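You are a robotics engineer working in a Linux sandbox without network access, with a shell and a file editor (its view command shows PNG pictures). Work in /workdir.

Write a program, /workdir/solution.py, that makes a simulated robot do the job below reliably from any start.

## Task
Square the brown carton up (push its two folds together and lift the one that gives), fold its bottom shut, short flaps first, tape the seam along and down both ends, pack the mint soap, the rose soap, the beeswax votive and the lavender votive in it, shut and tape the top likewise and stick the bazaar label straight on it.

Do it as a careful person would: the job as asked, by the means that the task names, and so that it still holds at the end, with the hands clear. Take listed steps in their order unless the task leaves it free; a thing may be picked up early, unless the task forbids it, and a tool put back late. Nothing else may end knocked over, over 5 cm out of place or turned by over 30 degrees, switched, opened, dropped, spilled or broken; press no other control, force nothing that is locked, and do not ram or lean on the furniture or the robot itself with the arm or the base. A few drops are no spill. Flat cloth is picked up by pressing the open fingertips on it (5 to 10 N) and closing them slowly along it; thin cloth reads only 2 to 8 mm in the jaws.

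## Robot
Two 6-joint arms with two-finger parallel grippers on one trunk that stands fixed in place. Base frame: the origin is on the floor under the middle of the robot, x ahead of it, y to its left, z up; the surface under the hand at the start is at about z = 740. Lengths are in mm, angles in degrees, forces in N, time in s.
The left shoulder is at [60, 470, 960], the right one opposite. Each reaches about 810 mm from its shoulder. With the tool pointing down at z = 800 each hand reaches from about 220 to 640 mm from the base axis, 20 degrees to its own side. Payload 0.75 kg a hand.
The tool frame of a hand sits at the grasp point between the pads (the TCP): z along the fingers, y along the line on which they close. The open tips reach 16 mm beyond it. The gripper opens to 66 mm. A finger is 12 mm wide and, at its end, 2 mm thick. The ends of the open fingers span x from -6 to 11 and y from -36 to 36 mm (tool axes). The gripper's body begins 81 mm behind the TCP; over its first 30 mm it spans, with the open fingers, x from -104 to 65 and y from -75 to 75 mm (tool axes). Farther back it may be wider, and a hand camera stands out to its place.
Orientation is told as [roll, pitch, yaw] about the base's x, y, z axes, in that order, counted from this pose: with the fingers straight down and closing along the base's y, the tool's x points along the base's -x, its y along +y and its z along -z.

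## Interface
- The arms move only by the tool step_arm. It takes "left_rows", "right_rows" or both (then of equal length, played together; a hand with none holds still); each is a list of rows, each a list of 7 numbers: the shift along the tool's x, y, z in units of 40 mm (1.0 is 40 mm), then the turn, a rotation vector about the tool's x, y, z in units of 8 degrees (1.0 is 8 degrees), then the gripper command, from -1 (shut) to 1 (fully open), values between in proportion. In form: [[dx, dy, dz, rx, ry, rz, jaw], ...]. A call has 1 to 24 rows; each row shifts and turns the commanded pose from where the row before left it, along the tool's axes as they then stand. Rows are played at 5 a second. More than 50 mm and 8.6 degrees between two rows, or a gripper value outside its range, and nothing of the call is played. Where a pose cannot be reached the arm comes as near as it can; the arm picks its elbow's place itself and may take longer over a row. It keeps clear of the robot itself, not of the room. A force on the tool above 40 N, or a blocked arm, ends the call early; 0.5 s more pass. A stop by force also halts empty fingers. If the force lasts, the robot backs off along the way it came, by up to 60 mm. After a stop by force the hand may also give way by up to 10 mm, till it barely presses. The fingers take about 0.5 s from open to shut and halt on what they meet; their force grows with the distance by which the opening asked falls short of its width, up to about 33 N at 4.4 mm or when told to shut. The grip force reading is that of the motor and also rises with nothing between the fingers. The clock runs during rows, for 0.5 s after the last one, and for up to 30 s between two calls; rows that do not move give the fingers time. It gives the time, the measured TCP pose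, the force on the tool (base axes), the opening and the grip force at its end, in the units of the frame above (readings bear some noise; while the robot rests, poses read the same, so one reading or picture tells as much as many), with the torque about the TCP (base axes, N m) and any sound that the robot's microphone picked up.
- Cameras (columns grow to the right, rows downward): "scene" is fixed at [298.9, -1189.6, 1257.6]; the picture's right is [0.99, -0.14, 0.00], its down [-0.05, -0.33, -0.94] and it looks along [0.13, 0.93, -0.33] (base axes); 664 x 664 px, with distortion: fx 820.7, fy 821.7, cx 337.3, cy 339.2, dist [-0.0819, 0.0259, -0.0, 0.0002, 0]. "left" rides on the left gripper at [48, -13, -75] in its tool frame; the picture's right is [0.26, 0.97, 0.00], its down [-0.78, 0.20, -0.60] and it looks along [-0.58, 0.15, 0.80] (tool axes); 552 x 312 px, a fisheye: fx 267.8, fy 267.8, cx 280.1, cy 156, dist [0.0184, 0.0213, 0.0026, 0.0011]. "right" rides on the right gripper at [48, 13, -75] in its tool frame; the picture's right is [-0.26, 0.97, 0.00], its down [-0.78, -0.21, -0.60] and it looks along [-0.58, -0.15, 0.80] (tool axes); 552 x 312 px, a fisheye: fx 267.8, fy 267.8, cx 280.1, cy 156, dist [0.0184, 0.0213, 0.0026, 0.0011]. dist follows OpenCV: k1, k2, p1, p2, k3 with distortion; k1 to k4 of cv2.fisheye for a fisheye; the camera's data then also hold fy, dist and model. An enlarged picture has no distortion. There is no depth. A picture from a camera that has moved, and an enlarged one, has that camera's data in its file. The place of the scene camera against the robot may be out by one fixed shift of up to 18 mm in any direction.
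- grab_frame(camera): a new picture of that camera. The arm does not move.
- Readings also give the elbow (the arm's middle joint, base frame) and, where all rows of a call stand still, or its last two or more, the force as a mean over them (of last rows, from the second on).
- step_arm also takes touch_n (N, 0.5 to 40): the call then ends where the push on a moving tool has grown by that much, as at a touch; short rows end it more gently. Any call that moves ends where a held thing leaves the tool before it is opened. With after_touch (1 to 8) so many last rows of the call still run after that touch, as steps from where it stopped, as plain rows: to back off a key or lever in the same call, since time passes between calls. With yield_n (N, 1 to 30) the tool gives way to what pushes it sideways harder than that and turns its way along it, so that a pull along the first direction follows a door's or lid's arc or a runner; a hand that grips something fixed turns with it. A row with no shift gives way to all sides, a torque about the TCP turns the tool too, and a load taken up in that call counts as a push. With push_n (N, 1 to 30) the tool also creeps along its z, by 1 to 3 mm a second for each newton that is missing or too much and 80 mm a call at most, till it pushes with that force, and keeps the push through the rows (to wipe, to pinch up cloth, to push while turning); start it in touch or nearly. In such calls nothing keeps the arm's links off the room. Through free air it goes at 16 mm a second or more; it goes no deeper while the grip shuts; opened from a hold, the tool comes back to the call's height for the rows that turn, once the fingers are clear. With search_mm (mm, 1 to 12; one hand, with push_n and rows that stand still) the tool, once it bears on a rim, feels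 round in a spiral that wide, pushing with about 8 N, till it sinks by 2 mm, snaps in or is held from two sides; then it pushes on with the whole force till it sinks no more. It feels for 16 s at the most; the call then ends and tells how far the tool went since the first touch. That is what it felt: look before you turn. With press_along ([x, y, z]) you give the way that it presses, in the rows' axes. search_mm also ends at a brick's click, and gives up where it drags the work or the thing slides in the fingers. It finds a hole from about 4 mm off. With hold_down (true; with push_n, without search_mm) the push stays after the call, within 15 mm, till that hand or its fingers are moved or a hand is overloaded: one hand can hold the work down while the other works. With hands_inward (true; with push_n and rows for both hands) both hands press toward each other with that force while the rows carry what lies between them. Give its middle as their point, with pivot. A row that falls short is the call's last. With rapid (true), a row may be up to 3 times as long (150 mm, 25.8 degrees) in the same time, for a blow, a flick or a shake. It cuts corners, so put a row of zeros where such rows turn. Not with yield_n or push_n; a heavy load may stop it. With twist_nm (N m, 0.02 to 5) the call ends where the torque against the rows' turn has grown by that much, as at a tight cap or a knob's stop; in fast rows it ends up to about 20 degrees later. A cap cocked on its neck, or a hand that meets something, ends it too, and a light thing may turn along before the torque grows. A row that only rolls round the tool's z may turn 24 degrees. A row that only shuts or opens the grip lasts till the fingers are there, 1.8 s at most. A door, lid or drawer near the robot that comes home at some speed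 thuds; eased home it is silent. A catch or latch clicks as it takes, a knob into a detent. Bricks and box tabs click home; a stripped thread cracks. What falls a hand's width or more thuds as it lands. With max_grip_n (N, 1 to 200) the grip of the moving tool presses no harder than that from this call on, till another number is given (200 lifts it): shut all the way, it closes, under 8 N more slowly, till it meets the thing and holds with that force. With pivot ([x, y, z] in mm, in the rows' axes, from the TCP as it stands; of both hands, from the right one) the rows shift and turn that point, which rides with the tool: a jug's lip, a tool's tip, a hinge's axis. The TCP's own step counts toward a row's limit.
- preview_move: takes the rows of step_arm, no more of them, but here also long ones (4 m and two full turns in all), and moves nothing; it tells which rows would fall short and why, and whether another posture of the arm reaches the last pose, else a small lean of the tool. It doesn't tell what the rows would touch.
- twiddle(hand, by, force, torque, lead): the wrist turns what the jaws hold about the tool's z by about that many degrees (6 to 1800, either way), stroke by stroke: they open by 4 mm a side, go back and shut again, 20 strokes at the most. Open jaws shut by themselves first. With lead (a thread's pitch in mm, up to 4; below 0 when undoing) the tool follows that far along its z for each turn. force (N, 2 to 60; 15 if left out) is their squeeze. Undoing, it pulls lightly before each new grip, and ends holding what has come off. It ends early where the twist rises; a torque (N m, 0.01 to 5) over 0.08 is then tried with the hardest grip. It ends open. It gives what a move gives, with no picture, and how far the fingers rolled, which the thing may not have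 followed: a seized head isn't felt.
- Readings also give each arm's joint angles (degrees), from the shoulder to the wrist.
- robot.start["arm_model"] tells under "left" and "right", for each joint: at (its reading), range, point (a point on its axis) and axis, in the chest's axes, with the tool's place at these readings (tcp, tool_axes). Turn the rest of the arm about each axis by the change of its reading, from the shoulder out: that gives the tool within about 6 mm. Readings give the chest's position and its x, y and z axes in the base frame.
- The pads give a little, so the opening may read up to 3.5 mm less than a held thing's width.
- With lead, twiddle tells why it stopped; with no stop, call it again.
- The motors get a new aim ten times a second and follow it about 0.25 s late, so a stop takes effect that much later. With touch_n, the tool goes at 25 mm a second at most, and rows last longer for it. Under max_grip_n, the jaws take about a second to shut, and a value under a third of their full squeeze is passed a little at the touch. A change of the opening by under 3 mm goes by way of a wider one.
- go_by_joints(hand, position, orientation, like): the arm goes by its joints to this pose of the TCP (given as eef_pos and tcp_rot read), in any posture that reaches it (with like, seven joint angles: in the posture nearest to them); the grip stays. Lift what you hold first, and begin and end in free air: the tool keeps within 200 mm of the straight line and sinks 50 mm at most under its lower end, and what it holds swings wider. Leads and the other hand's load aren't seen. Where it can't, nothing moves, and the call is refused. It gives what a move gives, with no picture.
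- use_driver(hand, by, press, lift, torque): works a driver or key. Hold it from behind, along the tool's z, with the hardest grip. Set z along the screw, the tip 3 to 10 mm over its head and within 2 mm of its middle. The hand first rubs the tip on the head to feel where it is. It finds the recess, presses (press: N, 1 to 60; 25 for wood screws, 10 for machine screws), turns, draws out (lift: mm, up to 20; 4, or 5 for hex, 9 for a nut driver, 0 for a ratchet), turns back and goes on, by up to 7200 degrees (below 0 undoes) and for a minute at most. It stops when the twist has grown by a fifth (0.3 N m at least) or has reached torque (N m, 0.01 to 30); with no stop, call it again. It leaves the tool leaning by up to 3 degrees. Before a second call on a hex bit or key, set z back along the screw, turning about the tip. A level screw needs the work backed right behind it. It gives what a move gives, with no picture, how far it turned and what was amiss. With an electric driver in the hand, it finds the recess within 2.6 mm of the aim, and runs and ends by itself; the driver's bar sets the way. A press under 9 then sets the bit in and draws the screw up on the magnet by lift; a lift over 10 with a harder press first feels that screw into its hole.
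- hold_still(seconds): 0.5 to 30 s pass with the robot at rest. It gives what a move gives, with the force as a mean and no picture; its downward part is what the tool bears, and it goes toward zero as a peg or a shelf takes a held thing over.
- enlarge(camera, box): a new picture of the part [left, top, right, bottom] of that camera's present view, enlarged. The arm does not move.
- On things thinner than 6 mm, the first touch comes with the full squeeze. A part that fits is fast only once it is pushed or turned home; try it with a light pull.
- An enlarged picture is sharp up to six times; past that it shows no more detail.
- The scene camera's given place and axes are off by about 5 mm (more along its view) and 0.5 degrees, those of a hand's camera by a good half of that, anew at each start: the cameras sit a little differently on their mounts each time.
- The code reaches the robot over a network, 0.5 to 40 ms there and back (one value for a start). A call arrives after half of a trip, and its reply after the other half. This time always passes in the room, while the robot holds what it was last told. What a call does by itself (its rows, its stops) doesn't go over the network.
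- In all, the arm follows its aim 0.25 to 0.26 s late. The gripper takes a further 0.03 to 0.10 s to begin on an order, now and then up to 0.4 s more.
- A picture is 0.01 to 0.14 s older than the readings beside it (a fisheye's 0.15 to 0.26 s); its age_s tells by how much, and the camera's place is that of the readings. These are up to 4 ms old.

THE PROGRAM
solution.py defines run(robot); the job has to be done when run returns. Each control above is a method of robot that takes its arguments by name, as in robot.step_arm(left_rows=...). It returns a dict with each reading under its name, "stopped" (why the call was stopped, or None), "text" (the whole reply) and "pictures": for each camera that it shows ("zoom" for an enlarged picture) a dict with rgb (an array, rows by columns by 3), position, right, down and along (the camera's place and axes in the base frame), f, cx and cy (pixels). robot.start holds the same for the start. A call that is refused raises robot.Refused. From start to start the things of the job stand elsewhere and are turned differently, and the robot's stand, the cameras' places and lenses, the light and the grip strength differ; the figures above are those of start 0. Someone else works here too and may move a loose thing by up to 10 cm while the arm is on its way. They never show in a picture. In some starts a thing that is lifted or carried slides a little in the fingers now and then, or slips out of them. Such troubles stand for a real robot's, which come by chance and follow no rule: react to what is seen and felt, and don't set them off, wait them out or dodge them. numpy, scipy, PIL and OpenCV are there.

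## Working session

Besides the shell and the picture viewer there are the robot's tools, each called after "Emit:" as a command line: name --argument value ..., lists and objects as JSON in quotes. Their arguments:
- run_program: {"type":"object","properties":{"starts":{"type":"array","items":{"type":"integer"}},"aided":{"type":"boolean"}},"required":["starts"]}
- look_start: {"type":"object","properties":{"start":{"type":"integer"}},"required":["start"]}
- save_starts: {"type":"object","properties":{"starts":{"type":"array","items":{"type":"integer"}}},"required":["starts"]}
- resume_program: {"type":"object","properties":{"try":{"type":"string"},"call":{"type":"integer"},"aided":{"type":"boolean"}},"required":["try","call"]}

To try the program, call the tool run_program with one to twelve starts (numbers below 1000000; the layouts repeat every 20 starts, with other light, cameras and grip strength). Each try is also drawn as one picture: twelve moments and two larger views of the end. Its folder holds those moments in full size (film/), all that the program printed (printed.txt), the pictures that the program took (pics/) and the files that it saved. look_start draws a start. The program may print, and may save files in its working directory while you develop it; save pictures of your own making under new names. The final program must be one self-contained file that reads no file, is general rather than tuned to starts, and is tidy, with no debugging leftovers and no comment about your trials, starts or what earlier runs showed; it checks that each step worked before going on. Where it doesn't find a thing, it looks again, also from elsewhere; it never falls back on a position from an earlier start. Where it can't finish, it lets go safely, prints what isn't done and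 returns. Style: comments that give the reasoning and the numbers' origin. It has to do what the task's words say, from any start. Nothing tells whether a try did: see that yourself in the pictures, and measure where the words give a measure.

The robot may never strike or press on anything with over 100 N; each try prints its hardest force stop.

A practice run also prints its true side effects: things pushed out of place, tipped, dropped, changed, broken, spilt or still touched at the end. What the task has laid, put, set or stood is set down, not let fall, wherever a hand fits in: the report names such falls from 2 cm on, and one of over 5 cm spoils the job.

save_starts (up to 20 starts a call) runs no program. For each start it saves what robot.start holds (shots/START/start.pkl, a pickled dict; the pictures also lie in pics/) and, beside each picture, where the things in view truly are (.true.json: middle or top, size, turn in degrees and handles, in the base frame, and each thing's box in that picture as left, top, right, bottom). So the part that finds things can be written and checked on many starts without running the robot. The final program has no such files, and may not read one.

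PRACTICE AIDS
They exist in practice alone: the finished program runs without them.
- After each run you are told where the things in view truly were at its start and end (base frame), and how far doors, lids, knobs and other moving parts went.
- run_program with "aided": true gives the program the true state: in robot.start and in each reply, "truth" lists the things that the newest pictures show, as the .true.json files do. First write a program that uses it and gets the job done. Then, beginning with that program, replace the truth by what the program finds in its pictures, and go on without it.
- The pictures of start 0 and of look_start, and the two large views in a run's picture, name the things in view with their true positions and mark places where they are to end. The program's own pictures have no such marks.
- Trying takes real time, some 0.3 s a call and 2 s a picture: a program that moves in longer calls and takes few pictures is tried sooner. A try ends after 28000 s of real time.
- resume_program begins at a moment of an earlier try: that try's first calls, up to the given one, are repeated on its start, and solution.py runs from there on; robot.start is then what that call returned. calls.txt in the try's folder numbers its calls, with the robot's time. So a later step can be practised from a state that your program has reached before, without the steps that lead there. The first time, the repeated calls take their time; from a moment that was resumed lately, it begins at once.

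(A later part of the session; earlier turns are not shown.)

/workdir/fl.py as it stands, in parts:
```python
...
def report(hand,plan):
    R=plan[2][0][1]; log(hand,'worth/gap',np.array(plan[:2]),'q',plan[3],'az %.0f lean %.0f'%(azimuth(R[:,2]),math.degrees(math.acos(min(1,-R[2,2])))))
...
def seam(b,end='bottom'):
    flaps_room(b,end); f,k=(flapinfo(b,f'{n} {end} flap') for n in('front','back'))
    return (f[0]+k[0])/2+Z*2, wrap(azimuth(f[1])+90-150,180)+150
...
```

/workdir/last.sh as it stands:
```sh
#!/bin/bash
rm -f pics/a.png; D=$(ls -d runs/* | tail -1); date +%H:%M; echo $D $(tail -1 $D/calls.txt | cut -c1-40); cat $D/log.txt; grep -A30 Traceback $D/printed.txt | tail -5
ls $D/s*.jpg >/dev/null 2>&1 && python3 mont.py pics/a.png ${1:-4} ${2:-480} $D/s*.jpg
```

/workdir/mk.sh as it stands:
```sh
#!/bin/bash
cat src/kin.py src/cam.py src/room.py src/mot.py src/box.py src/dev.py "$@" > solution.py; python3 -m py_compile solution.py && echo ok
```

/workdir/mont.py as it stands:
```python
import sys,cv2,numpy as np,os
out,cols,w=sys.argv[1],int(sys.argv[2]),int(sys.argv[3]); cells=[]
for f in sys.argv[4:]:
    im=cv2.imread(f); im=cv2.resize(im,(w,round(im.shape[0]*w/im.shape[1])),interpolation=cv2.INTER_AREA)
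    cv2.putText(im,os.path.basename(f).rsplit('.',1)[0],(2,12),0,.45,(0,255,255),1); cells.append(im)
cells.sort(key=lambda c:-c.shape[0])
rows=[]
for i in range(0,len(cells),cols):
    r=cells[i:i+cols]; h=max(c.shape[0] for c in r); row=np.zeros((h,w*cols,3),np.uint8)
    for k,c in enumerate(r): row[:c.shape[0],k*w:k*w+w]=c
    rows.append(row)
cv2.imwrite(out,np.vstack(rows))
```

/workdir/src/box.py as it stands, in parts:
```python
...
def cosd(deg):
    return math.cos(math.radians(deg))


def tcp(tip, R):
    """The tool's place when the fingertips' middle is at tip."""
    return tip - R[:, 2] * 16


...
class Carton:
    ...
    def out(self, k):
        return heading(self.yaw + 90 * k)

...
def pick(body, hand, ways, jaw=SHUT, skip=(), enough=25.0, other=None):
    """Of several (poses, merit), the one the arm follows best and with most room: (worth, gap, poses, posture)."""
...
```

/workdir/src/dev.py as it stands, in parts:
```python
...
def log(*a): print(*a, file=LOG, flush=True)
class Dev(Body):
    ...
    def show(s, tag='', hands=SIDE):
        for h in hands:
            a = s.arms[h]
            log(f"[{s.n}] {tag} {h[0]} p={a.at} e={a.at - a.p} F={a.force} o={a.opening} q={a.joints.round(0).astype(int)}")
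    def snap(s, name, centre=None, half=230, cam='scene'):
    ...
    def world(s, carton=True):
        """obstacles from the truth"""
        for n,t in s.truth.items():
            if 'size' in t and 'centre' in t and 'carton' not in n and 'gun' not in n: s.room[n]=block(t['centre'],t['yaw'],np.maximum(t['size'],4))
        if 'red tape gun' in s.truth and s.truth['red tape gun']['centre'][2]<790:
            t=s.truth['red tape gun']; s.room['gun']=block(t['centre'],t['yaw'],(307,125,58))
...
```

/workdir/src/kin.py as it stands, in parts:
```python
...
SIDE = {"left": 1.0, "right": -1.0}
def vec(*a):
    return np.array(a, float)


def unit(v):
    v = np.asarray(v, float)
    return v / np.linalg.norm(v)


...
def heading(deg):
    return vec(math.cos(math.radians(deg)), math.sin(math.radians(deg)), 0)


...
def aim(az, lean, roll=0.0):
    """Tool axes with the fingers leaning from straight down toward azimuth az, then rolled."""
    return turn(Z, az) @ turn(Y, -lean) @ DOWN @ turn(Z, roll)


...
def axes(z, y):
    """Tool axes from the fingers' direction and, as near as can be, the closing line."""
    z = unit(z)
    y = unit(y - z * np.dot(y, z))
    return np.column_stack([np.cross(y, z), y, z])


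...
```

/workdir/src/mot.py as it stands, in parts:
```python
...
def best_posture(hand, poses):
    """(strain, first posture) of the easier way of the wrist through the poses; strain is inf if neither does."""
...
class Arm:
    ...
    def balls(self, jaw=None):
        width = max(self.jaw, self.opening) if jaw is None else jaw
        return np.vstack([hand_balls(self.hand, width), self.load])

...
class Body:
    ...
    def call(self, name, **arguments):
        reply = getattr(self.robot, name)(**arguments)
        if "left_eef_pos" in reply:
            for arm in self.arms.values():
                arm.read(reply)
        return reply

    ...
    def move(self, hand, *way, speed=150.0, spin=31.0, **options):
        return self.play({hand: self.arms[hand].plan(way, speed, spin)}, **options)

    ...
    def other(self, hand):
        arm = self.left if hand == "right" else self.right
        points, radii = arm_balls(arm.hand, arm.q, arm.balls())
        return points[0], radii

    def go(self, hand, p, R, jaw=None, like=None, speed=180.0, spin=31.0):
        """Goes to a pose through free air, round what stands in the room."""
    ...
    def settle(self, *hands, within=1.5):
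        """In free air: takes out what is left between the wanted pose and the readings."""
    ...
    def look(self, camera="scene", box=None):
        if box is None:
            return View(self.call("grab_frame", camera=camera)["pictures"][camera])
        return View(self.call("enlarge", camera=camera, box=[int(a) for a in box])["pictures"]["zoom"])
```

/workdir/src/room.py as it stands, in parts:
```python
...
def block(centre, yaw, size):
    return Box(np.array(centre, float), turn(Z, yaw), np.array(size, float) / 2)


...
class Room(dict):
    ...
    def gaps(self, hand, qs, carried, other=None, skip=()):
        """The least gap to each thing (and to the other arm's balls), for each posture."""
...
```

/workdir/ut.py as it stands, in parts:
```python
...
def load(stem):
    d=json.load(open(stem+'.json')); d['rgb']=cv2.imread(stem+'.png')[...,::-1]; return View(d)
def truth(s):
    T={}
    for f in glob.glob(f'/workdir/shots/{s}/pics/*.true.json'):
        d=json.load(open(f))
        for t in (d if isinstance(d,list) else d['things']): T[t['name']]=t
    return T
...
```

View /workdir/pics/a.png

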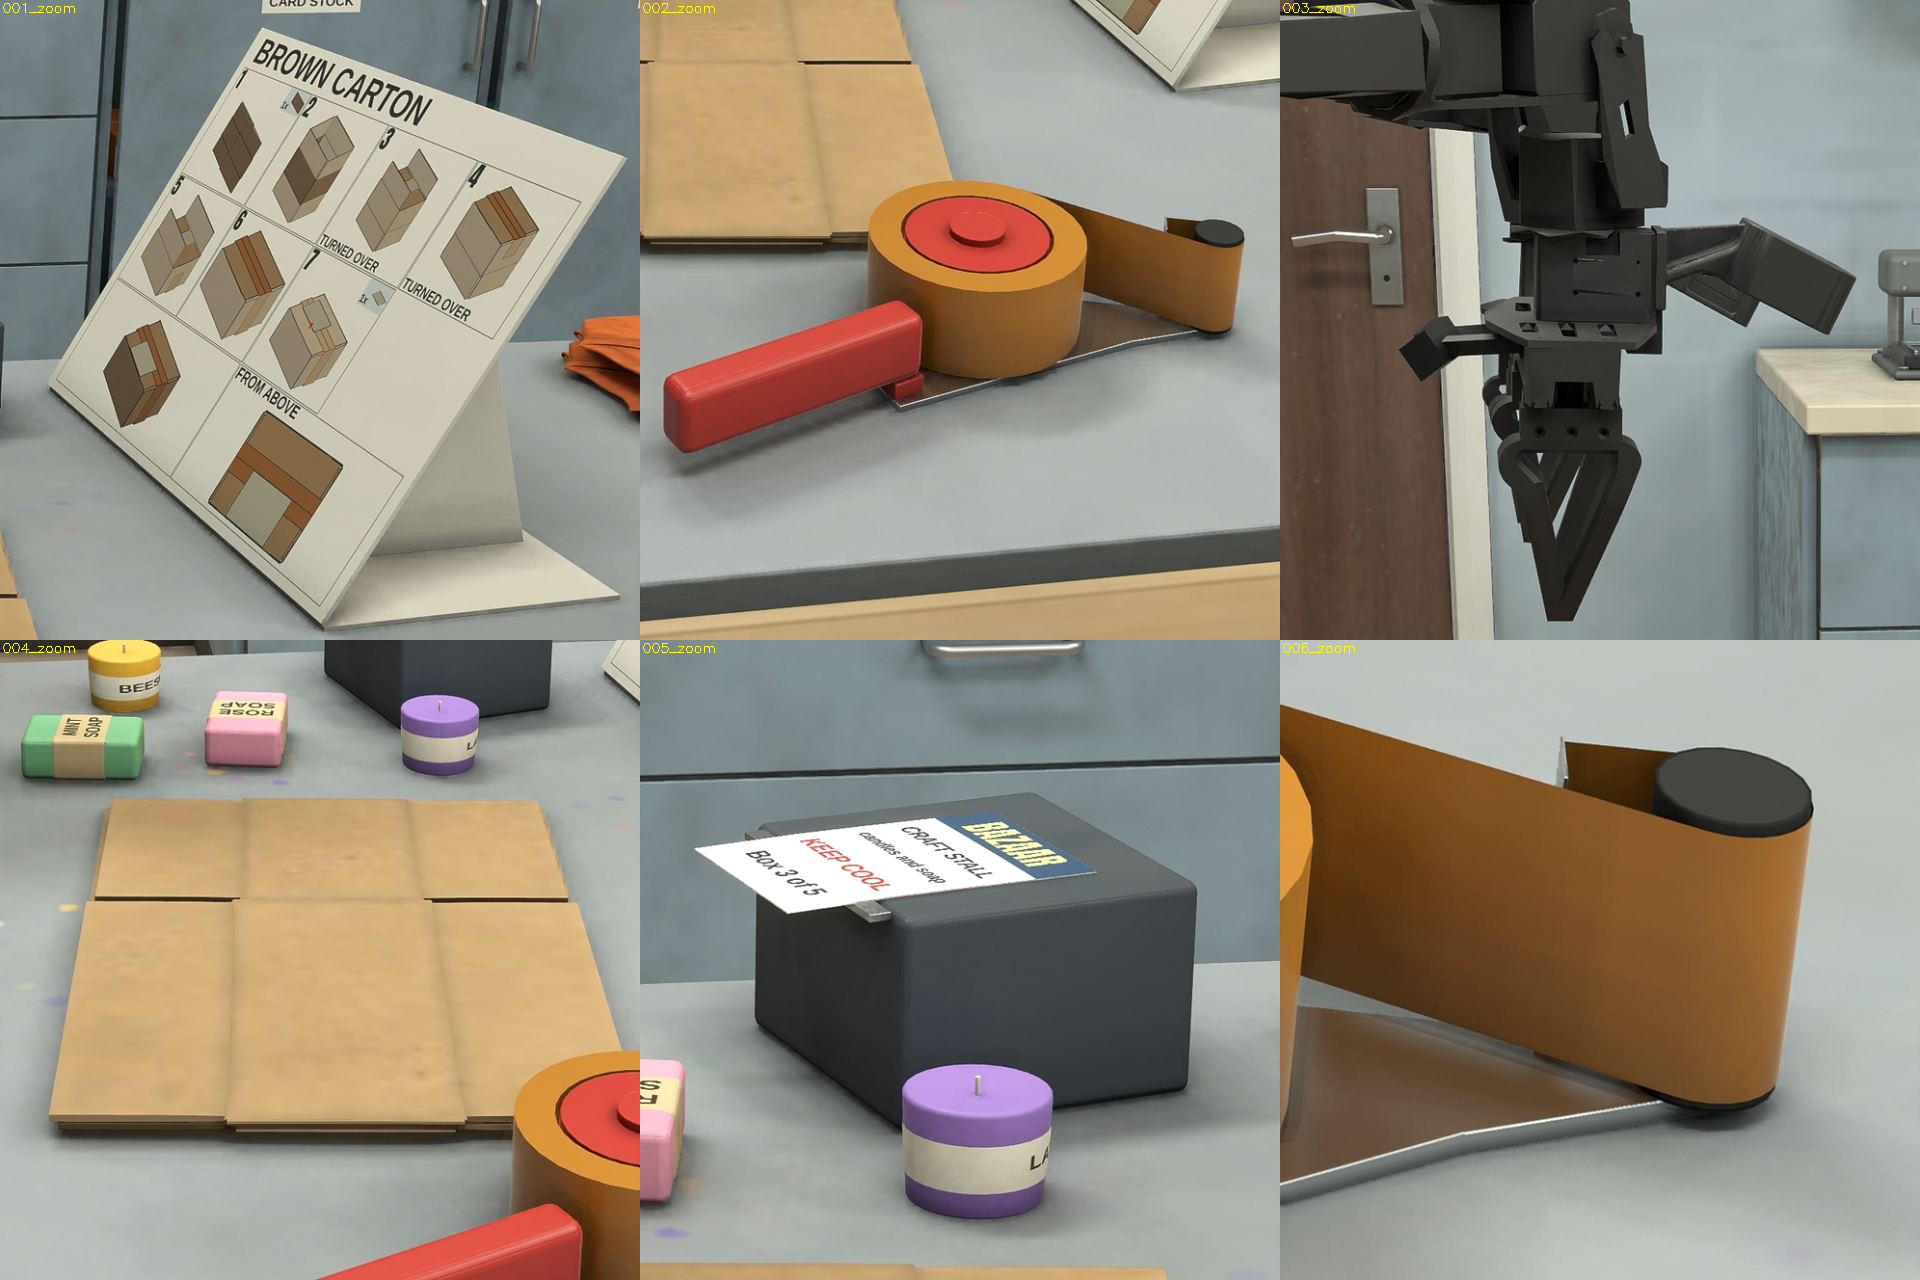

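```bash
cd /workdir && python3 -c "
import cv2,numpy as np
im=cv2.imread('runs/002_start0/pics/001_zoom.png'); k=im.shape[1]/640
src=np.float32([[262,28],[626,158],[325,628],[49,386]])*k
H=cv2.getPerspectiveTransform(src,np.float32([[0,0],[600,0],[600,800],[0,800]]))
cv2.imwrite('pics/a.png',cv2.warpPerspective(im,H,(600,800),flags=cv2.INTER_CUBIC))"
```

```text
(no output)
```

View /workdir/pics/a.png

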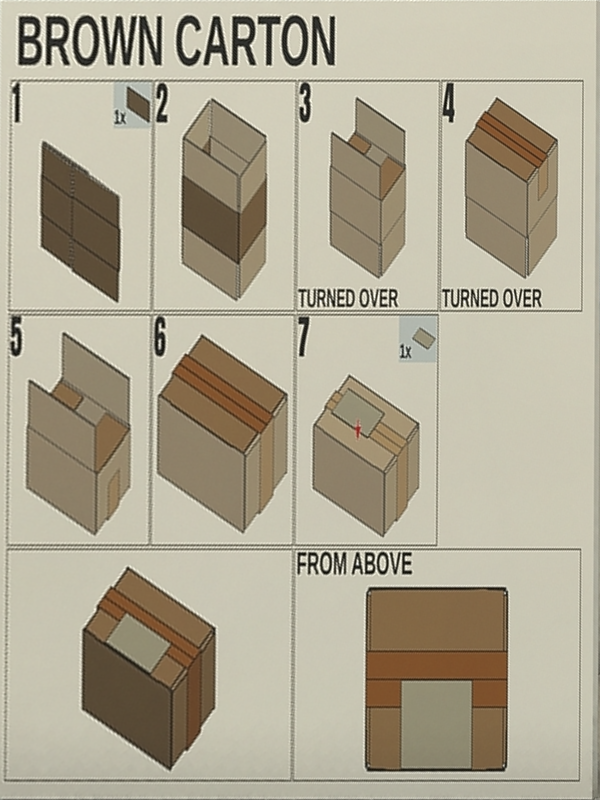

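```bash
cd /workdir
python3 -c "
from ut import *
for s in range(20):
  T=truth(s); l=T.get('bazaar label'); f=T.get('label feeder')
  print(s,l and (l['centre'][:2],l['yaw']),f and f['centre'][:2],[ [int(a) for a in T[n]['centre'][:2]] for n in T if 'soap' in n or 'votive' in n])
"
cat > lb.py <<'E'
def labinfo(b,tag=''):
    t=b.truth['bazaar label']; L=b.left; log(f'[{b.n}] label',tag,{k:t[k] for k in ('centre','size','yaw','tilt','foot_top_z')},'bazaar label' in b.fresh,'in tool',L.axes.T@(np.array(t['centre'])-L.at),'o',L.opening)
def label_test(b,end='bottom'):
    b.look(); b.world(); L,Rr=b.left,b.right; C,m=seam(b,end); e=heading(m)
    for n in [n for n in b.room if 'carton' in n]: del b.room[n]
    b.room['carton']=block(vec(*C[:2],(C[2]+740)/2),m,(226,156,C[2]-740))
    t=b.truth['bazaar label']; az=t['yaw']+90; P=np.array(t['centre'],float); d=heading(az); E=P-d*57; LE=70
    def way(roll):
        R=aim(az,LE,roll); R2=aim(m+180,LE,roll); z=R[:,2]
        return [(tcp(E-d*50+Z*40,R),R),(tcp(E-d*15,R),R),(tcp(E+d*16,R),R),(tcp(E+d*6+Z*15,R),R),(tcp(E-d*20+Z*60,R),R),(tcp(E-d*60+Z*130,R),R),(tcp(C+e*41+Z*60,R2),R2),(tcp(C+e*41+Z*10,R2),R2)]
    w=pick(b,'left',[(way(r),0) for r in (90,-90)],jaw=30,skip=('bazaar','label')); report('left',w); W=w[2]
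    b.go('left',*W[0],jaw=36,like=w[3]); b.settle('left'); b.snap('a',cam='left'); b.move('left',W[1],W[2],speed=60); b.snap('b',cam='left'); b.snap('b',E,120)
    b.move('left',(None,None,0),(None,),(None,),(None,),max_grip_n=200); b.snap('c',E,120); labinfo(b)
    for k in (3,4,5):
        b.move('left',W[k],speed=40); b.snap('d',W[k][0]+d*40,150); labinfo(b); b.show('',['left'])
    b.snap('d',cam='left')
    b.go('left',*W[6]); b.settle('left'); b.snap('e',C,170); b.snap('e',cam='left'); labinfo(b)
    log(C,m)
E
cat > exp.py <<'E'
def run(robot):
    b=Dev(robot); label_test(b)
E
./mk.sh gunx.py sq.py fl.py tp.py fp.py pk.py lb.py exp.py
```

```text
0 ([561.0, 187.0], -75.0) [586.0, 194.0] [[352, 87], [454, 107], [385, 200], [567, 69]]
1 ([571.0, 117.0], -86.0) [597.0, 119.0] [[339, 46], [600, -125], [461, 15], [427, 91]]
2 ([592.0, 201.0], -86.0) None [[350, 62], [384, 198], [492, 93], [605, 75]]
3 ([629.0, 44.0], -83.0) None [[624, -140], [412, 90], [340, 112], [480, -2]]
4 ([591.0, 126.0], -84.0) None [[400, 5], [498, 144], [362, 176], [588, -55]]
5 ([574.0, 112.0], -99.0) [599.0, 108.0] [[305, 54], [446, 185], [422, 37], [557, -18]]
6 ([625.0, 70.0], -90.0) [651.0, 70.0] [[486, -53], [516, 127], [319, 124], [343, -8]]
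7 ([535.0, 99.0], -101.0) [560.0, 94.0] [[397, 140], [605, 219], [394, 236], [431, 33]]
8 ([644.0, 117.0], -76.0) None [[392, 204], [517, 201], [393, 113], [483, 77]]
9 ([586.0, -47.0], -85.0) [612.0, -44.0] [[367, 30], [467, 64], [345, 120], [355, -53]]
10 ([567.0, 125.0], -90.0) [593.0, 125.0] [[297, 37], [410, 147], [550, 10], [460, 52]]
11 ([543.0, 151.0], -96.0) [569.0, 148.0] [[301, -13], [318, 83], [417, 96], [491, 15]]
12 ([625.0, 170.0], -90.0) [651.0, 170.0] [[523, 79], [494, 236], [345, 150], [619, 51]]
13 ([625.0, 220.0], -90.0) [651.0, 220.0] [[413, 246], [516, 263], [401, 97], [643, 102]]
14 ([642.0, 61.0], -65.0) None [[468, 55], [546, 148], [348, 116], [439, 173]]
15 ([600.0, -71.0], -99.0) [626.0, -75.0] [[321, -82], [332, 4], [333, 92], [470, 17]]
16 ([651.0, 159.0], -89.0) [677.0, 159.0] [[372, 142], [482, 272], [394, 234], [544, 163]]
17 ([593.0, 203.0], -71.0) [618.0, 212.0] [[576, 30], [450, 274], [380, 184], [396, 111]]
18 ([586.0, 134.0], -86.0) None [[375, 32], [478, 136], [554, 19], [617, -90]]
19 ([641.0, 73.0], -92.0) None [[351, -91], [468, 143], [357, 83], [434, 30]]
ok
```

Emit:
resume_program --try "057_start13" --call 209 --aided true

```text
start 13: the program ran to its end; ended at 292 s after 21 calls; force stops 0; side effects: bazaar label is still touched; picture: runs/063_start13/film.png
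truly, at the start (base frame, mm): brown carton middle [460.0, -50.0, 742.0], turned -90.0 degrees; mint soap middle [413.0, 246.0, 753.0], turned -174.0 degrees; brown carton inside top [415.0, -50.0, 818.0], turned -90.0 degrees; rose soap middle [516.0, 263.0, 753.0], turned -86.0 degrees; beeswax votive middle [401.0, 97.0, 758.0], turned 82.0 degrees; lavender votive middle [643.0, 102.0, 758.0], turned 173.0 degrees; bazaar label middle [625.0, 220.0, 815.0], turned -90.0 degrees; brown carton front bottom flap middle [371.0, -50.0, 742.0], turned to 0.0 degrees (shut 90.0, open 0.0); brown carton left bottom flap middle [375.0, -15.0, 748.0], turned to 0.0 degrees (shut 90.0, open 0.0); brown carton back bottom flap middle [371.0, -200.0, 751.0], turned to 0.0 degrees (shut 90.0, open 0.0); brown carton left wall middle [460.0, -15.0, 748.0], turned to 2.0 degrees (shut 90.0, open 0.0); brown carton back wall middle [460.0, -200.0, 751.0], turned to 178.0 degrees (shut 90.0, open 0.0); brown carton right bottom flap middle [375.0, -235.0, 744.0], turned to -0.0 degrees (shut 90.0, open 0.0); label feeder middle [651.0, 220.0, 777.0], turned -90.0 degrees; brown carton right wall middle [460.0, -235.0, 744.0], turned to 2.0 degrees (shut 90.0, open 0.0); brown carton left top flap middle [545.0, -15.0, 748.0], turned to 0.0 degrees (shut 90.0, open 0.0)
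truly, at the end (base frame, mm): brown carton middle [506.0, -127.0, 866.0], turned 131.0 degrees; mint soap middle [413.0, 246.0, 753.0], turned -174.0 degrees; brown carton inside top [448.0, -177.0, 911.0], turned 131.0 degrees; rose soap middle [516.0, 263.0, 753.0], turned -86.0 degrees; beeswax votive middle [402.0, 118.0, 758.0], turned 81.0 degrees; bazaar label middle [430.0, -170.0, 951.0], turned -140.0 degrees; brown carton right bottom flap middle [397.0, -119.0, 912.0], turned to 92.0 degrees (shut 90.0, open 0.0); brown carton front bottom flap middle [477.0, -152.0, 917.0], turned to 90.3 degrees (shut 90.0, open 0.0); brown carton back bottom flap middle [414.0, -197.0, 917.0], turned to 90.2 degrees (shut 90.0, open 0.0); brown carton right wall middle [373.0, -89.0, 866.0], turned to 87.5 degrees (shut 90.0, open 0.0); brown carton left bottom flap middle [495.0, -229.0, 913.0], turned to 90.0 degrees (shut 90.0, open 0.0); brown carton back wall middle [385.0, -222.0, 866.0], turned to 92.5 degrees (shut 90.0, open 0.0); red tape gun middle [515.0, -462.0, 769.0], turned 6.0 degrees; brown carton right top flap middle [373.0, -89.0, 782.0], turned to -0.0 degrees (shut 90.0, open 0.0); brown carton left wall middle [518.0, -259.0, 866.0], turned to 87.5 degrees (shut 90.0, open 0.0); brown carton back top flap middle [386.0, -221.0, 778.0], turned to 1.8 degrees (shut 90.0, open 0.0)
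truly, parts that move: brown carton front bottom flap turns from 90 (shut) to 0 (open) degrees: 0 at the start, 0 to 90.3 on the way, 90.3 at the end; brown carton left bottom flap turns from 90 (shut) to 0 (open) degrees: 0 at the start, 0 to 90 on the way, 90 at the end; brown carton back bottom flap turns from 90 (shut) to 0 (open) degrees: 0 at the start, 0 to 90.2 on the way, 90.2 at the end; brown carton left wall turns from 90 (shut) to 0 (open) degrees: 2 at the start, 2 to 87.5 on the way, 87.5 at the end; brown carton back wall turns from 90 (shut) to 0 (open) degrees: 178 at the start, 92.5 to 178 on the way, 92.5 at the end; brown carton right bottom flap turns from 90 (shut) to 0 (open) degrees: -0 at the start, -0 to 92 on the way, 92 at the end; brown carton right wall turns from 90 (shut) to 0 (open) degrees: 2 at the start, 2 to 87.5 on the way, 87.5 at the end; brown carton left top flap turns from 90 (shut) to 0 (open) degrees: 0 at the start, 0 to 0 on the way, 0 at the end
```

```bash
cd /workdir && ./last.sh 4 440
```

```text
21:21
runs/063_start13 230 291.7 s grab_frame
left worth/gap [-30.3 -11.3] q [  44.4   30.7  118.7 -121.6   50.5   62.6] az 0 lean 70
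[11] label  {'centre': [625.0, 220.0, 816.0], 'size': [76.0, 114.0, 0.0], 'yaw': -90.0, 'tilt': 0, 'foot_top_z': [815.0, 817.0]} True in tool [-0.1  6.3 53.4] o 3.8
[13] label  {'centre': [615.0, 222.0, 824.0], 'size': [76.0, 114.0, 0.0], 'yaw': -89.0, 'tilt': 3, 'foot_top_z': [815.0, 832.0]} True in tool [ 0.1  4.5 54.3] o 0.3
[13]  l p=[562.4 221.4 838. ] e=[3.4 1.4 2.5] F=[10.6 -6.7 -7.4] o=0.3 q=[  39   39  107 -126   47   61]
[15] label  {'centre': [579.0, 216.0, 845.0], 'size': [76.0, 114.0, 0.0], 'yaw': -89.0, 'tilt': 33, 'foot_top_z': [815.0, 875.0]} True in tool [ -3.  -16.9  55.7] o 0.3
[15]  l p=[532.4 218.9 879.8] e=[-0.6 -1.1 -0.7] F=[ 7.1 -4.7 -6.5] o=0.3 q=[  42   30  114 -120   46   57]
[17] label  {'centre': [537.0, 214.0, 912.0], 'size': [76.0, 114.0, 0.0], 'yaw': -90.0, 'tilt': 37, 'foot_top_z': [879.0, 945.0]} True in tool [ -5.3 -21.4  55.1] o 0.3
[17]  l p=[492.3 219.2 950.7] e=[-0.7 -0.8  0.2] F=[ 6.3 -6.2 -4.9] o=0.3 q=[  46   16  120 -109   46   45]
[21] label  {'centre': [430.0, -170.0, 951.0], 'size': [76.0, 114.0, 0.0], 'yaw': -140.0, 'tilt': 35, 'foot_top_z': [920.0, 983.0]} True in tool [-14.  -14.7  52.8] o 0.3
[ 450. -168.  919.] 131.34777721969368
```

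View /workdir/pics/a.png

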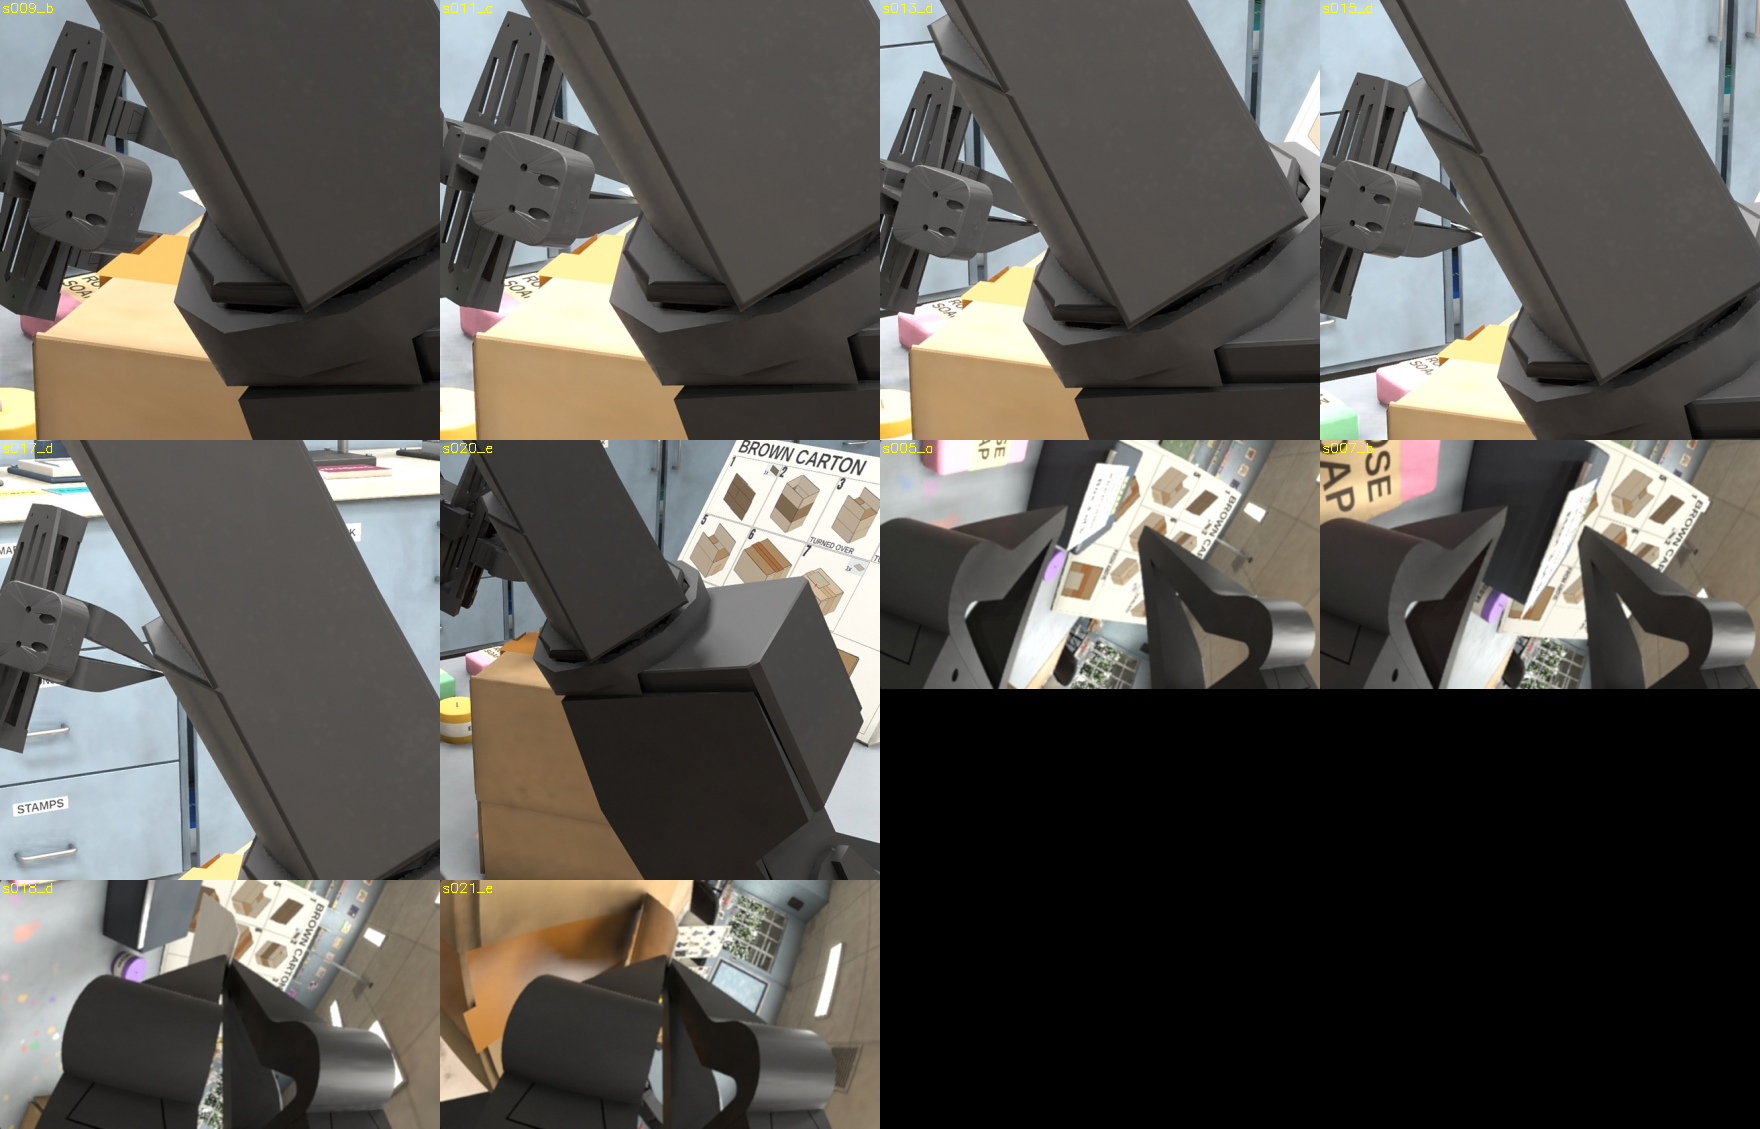

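```bash
cd /workdir && cat >> lb.py <<'E'
def label_test2(b,end='bottom'):
    L,Rr=b.left,b.right; b.look(); b.world(); C,m=vec(450,-168,919),131.3; e=heading(m); b.room.pop('bazaar label',None)
    b.room['carton']=block(vec(*C[:2],(C[2]+740)/2),m,(226,156,C[2]-740)); b.room['gun']=block((515,-462,769),6,(307,125,58))
    b.go('right',vec(330,-470,1150),aim(0,60,0),jaw=0); b.snap('a',C,150); labinfo(b); R=L.R
    b.move('left',(tcp(C+e*48+Z*35,R),),speed=40); b.snap('b',C,150); labinfo(b)
    b.move('left',(tcp(C+e*54+Z*12,R),),speed=40); b.snap('c',C,150); labinfo(b)
    b.move('left',(None,None,16),(None,),(None,)); b.snap('open',C,150); labinfo(b); b.snap('o',cam='left')
    b.move('left',(L.p+e*12,),speed=30); b.snap('back',C,150); labinfo(b)
    b.move('left',(L.p+e*25+Z*5,),speed=30); b.snap('back',C,150); labinfo(b)
    b.move('left',(L.p+e*40+Z*40,),speed=50); b.snap('back',C,150); labinfo(b)
    b.go('left',C+e*120+Z*90,aim(m+180,50,180),jaw=66); b.snap('l',cam='left'); labinfo(b)
E
cat > exp.py <<'E'
def run(robot):
    b=Dev(robot); label_test2(b)
E
./mk.sh gunx.py sq.py fl.py tp.py fp.py pk.py lb.py exp.py
```

```text
ok
```

Emit:
resume_program --try "063_start13" --call 230 --aided true

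```text
start 13: the program ran to its end; ended at 312 s after 20 calls; force stops 0; side effects: none; picture: runs/064_start13/film.png
truly, at the start (base frame, mm): brown carton middle [460.0, -50.0, 742.0], turned -90.0 degrees; mint soap middle [413.0, 246.0, 753.0], turned -174.0 degrees; brown carton inside top [415.0, -50.0, 818.0], turned -90.0 degrees; rose soap middle [516.0, 263.0, 753.0], turned -86.0 degrees; beeswax votive middle [401.0, 97.0, 758.0], turned 82.0 degrees; lavender votive middle [643.0, 102.0, 758.0], turned 173.0 degrees; bazaar label middle [625.0, 220.0, 815.0], turned -90.0 degrees; brown carton front bottom flap middle [371.0, -50.0, 742.0], turned to 0.0 degrees (shut 90.0, open 0.0); brown carton left bottom flap middle [375.0, -15.0, 748.0], turned to 0.0 degrees (shut 90.0, open 0.0); brown carton back bottom flap middle [371.0, -200.0, 751.0], turned to 0.0 degrees (shut 90.0, open 0.0); brown carton left wall middle [460.0, -15.0, 748.0], turned to 2.0 degrees (shut 90.0, open 0.0); brown carton back wall middle [460.0, -200.0, 751.0], turned to 178.0 degrees (shut 90.0, open 0.0); brown carton right bottom flap middle [375.0, -235.0, 744.0], turned to -0.0 degrees (shut 90.0, open 0.0); label feeder middle [651.0, 220.0, 777.0], turned -90.0 degrees; brown carton right wall middle [460.0, -235.0, 744.0], turned to 2.0 degrees (shut 90.0, open 0.0); brown carton left top flap middle [545.0, -15.0, 748.0], turned to 0.0 degrees (shut 90.0, open 0.0)
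truly, at the end (base frame, mm): brown carton middle [507.0, -128.0, 866.0], turned 130.0 degrees; mint soap middle [413.0, 246.0, 753.0], turned -174.0 degrees; brown carton inside top [449.0, -178.0, 911.0], turned 130.0 degrees; rose soap middle [516.0, 263.0, 753.0], turned -86.0 degrees; beeswax votive middle [402.0, 118.0, 758.0], turned 81.0 degrees; lavender votive middle [643.0, 102.0, 758.0], turned 173.0 degrees; bazaar label middle [434.0, -164.0, 919.0], turned -139.0 degrees; brown carton right bottom flap middle [398.0, -121.0, 912.0], turned to 91.6 degrees (shut 90.0, open 0.0); brown carton right wall middle [374.0, -91.0, 866.0], turned to 87.5 degrees (shut 90.0, open 0.0); brown carton back bottom flap middle [415.0, -198.0, 917.0], turned to 90.2 degrees (shut 90.0, open 0.0); brown carton front bottom flap middle [478.0, -153.0, 917.0], turned to 90.3 degrees (shut 90.0, open 0.0); brown carton back wall middle [386.0, -223.0, 866.0], turned to 92.5 degrees (shut 90.0, open 0.0); brown carton left bottom flap middle [496.0, -231.0, 913.0], turned to 90.0 degrees (shut 90.0, open 0.0); brown carton right top flap middle [374.0, -91.0, 782.0], turned to -0.0 degrees (shut 90.0, open 0.0); brown carton back top flap middle [387.0, -223.0, 778.0], turned to 1.4 degrees (shut 90.0, open 0.0); brown carton left wall middle [519.0, -261.0, 866.0], turned to 87.5 degrees (shut 90.0, open 0.0)
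truly, parts that move: brown carton front bottom flap turns from 90 (shut) to 0 (open) degrees: 0 at the start, 0 to 90.3 on the way, 90.3 at the end; brown carton left bottom flap turns from 90 (shut) to 0 (open) degrees: 0 at the start, 0 to 90 on the way, 90 at the end; brown carton back bottom flap turns from 90 (shut) to 0 (open) degrees: 0 at the start, 0 to 90.2 on the way, 90.2 at the end; brown carton left wall turns from 90 (shut) to 0 (open) degrees: 2 at the start, 2 to 87.5 on the way, 87.5 at the end; brown carton back wall turns from 90 (shut) to 0 (open) degrees: 178 at the start, 92.5 to 178 on the way, 92.5 at the end; brown carton right bottom flap turns from 90 (shut) to 0 (open) degrees: -0 at the start, -0 to 92 on the way, 91.6 at the end; brown carton right wall turns from 90 (shut) to 0 (open) degrees: 2 at the start, 2 to 87.5 on the way, 87.5 at the end; brown carton left top flap turns from 90 (shut) to 0 (open) degrees: 0 at the start, 0 to 0 on the way, 0 at the end
```

```bash
cd /workdir && ./last.sh 4 440
```

```text
21:23
runs/064_start13 250 312.2 s grab_frame
[5] label  {'centre': [430.0, -171.0, 952.0], 'size': [76.0, 114.0, 0.0], 'yaw': -140.0, 'tilt': 35, 'foot_top_z': [920.0, 984.0]} True in tool [-14.  -14.4  52.7] o 0.4
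[7] label  {'centre': [434.0, -167.0, 937.0], 'size': [76.0, 114.0, 0.0], 'yaw': -140.0, 'tilt': 18, 'foot_top_z': [919.0, 955.0]} True in tool [-11.2  -0.6  54. ] o 0.4
[9] label  {'centre': [434.0, -163.0, 927.0], 'size': [76.0, 114.0, 0.0], 'yaw': -140.0, 'tilt': 3, 'foot_top_z': [918.0, 936.0]} True in tool [-9.8  6.  52.8] o 0.4
[11] label  {'centre': [433.0, -162.0, 924.0], 'size': [76.0, 114.0, 0.0], 'yaw': -140.0, 'tilt': 4, 'foot_top_z': [919.0, 929.0]} True in tool [-9.2  1.2 52.8] o 15.4
[14] label  {'centre': [426.0, -153.0, 926.0], 'size': [76.0, 114.0, 0.0], 'yaw': -140.0, 'tilt': 3, 'foot_top_z': [923.0, 930.0]} True in tool [-9.7  1.8 51.8] o 15.4
[16] label  {'centre': [409.0, -132.0, 938.0], 'size': [76.0, 114.0, 0.0], 'yaw': -140.0, 'tilt': 8, 'foot_top_z': [929.0, 947.0]} True in tool [-9.5  9.7 46.8] o 15.6
[18] label  {'centre': [434.0, -164.0, 919.0], 'size': [76.0, 114.0, 0.0], 'yaw': -139.0, 'tilt': 2, 'foot_top_z': [919.0, 920.0]} True in tool [ -9.5  -8.5 142. ] o 16.2
[20] label  {'centre': [434.0, -164.0, 919.0], 'size': [76.0, 114.0, 0.0], 'yaw': -139.0, 'tilt': 2, 'foot_top_z': [919.0, 920.0]} True in tool [  3.    9.3 135.6] o 66.1
```

View /workdir/pics/a.png

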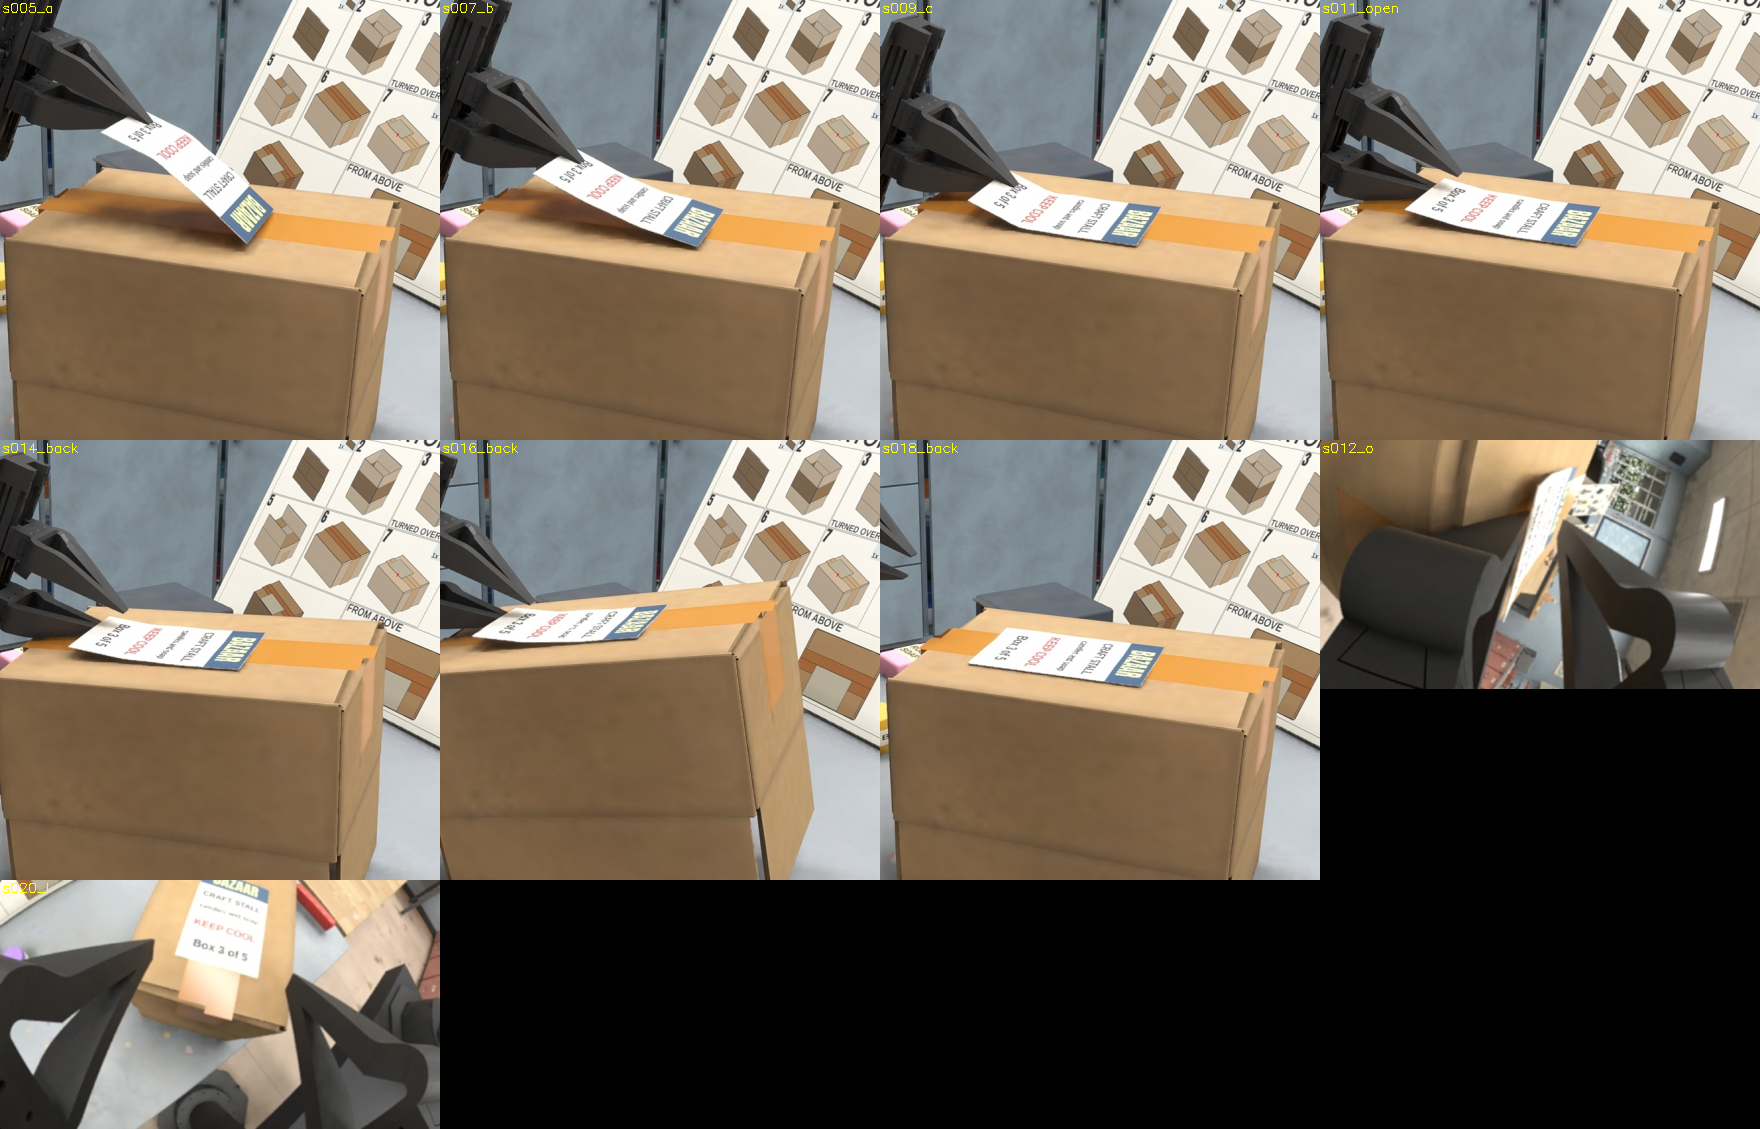

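```bash
cd /workdir
cat > exp.py <<'E'
def run(robot):
    b=Dev(robot); b.world(); rng=np.random.default_rng(5); out=[]
    b.room['all']=block((600,0,790),0,(800,1400,100)); b.room['card']=block((850,0,900),0,(330,1400,400))
    def shot(h):
        r=b.call('grab_frame',camera=h); out.append((h,r['pictures'][h],{k:x for k,x in r.items() if k not in('pictures','arm_model')}))
    for h in SIDE: shot(h)
    for h in SIDE:
        o='right' if h=='left' else 'left'; s=SIDE[h]
        b.go(o,vec(230,-s*430,1120),aim(s*20,40,0)); n=0
        while n<18:
            p=vec(rng.uniform(280,560),s*rng.uniform(-230,300),rng.uniform(870,1030)); R=aim(rng.uniform(-180,180),rng.uniform(0,75),(0,90,-90,180,0,0)[n%6]+rng.uniform(-20,20))
            c=p+R@vec(48,0,-75); d=R@vec(-.58,.15*s,.8)
            if d@unit(vec(520,-30,770)-c)<cosd(28): continue
            strain,q=best_posture(h,[(p,R),(p,R)])
            if q is None or strain>.6 or min(g.min() for g in b.room.gaps(h,q,b.arms[h].balls(),b.other(h)).values())<15: continue
            try: b.go(h,p,R,like=q,speed=250)
            except Trouble: continue
            b.move(h,(None,),(None,)); shot(h); n+=1
    pickle.dump((robot.start,out),open('cal.pkl','wb'))
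E
./mk.sh exp.py; python3 -c "
import pickle;st=pickle.load(open('shots/0/start.pkl','rb'));print(st['arm_model']['left']); print({k:v for k,v in st['pictures']['left'].items() if k!='rgb'})"
```

```text
ok
{'at': [50.55, 8.85, 0.0, 84.82, 0.11, 87.25, 50.38], 'range': [[-175.0, 175.0], [-104.0, 70.0], [0.0, 0.0], [2.0, 178.0], [-175.0, 175.0], [-105.0, 126.0], [-175.0, 175.0]], 'point': [[60.0, 470.0, -48.0], [60.0, 470.0, 0.0], [60.0, 470.0, 0.0], [126.7, 388.9, 287.3], [253.5, 234.8, 274.5], [316.9, 157.7, 268.1], [315.7, 158.9, 163.4]], 'axis': [[0.0, 0.0, -1.0], [0.7722, 0.6354, 0.0], [0.0, 0.0, 0.0], [0.7722, 0.6354, 0.0], [-0.6341, 0.7706, 0.0639], [0.7721, 0.6355, -0.002], [0.0116, -0.0111, 0.9999]], 'slides': [False, False, False, False, False, False, False], 'tcp': [314.7, 159.9, 68.4], 'tool_axes': [[-0.9999, 0.0021, 0.0109], [0.0022, 0.9999, 0.011], [-0.0108, 0.0111, -0.9999]]}
{'position': array([ 267.4,  146.6, 1103.3]), 'right': array([-0.2529,  0.9674,  0.0139]), 'down': array([0.7817, 0.1958, 0.5922]), 'along': array([ 0.5702,  0.1607, -0.8057]), 'f': 267.8, 'cx': 280.1, 'cy': 156.0, 'fy': 267.8, 'dist': array([0.0184, 0.0213, 0.0026, 0.0011]), 'model': 'fisheye', 'age_s': 0.208}
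```

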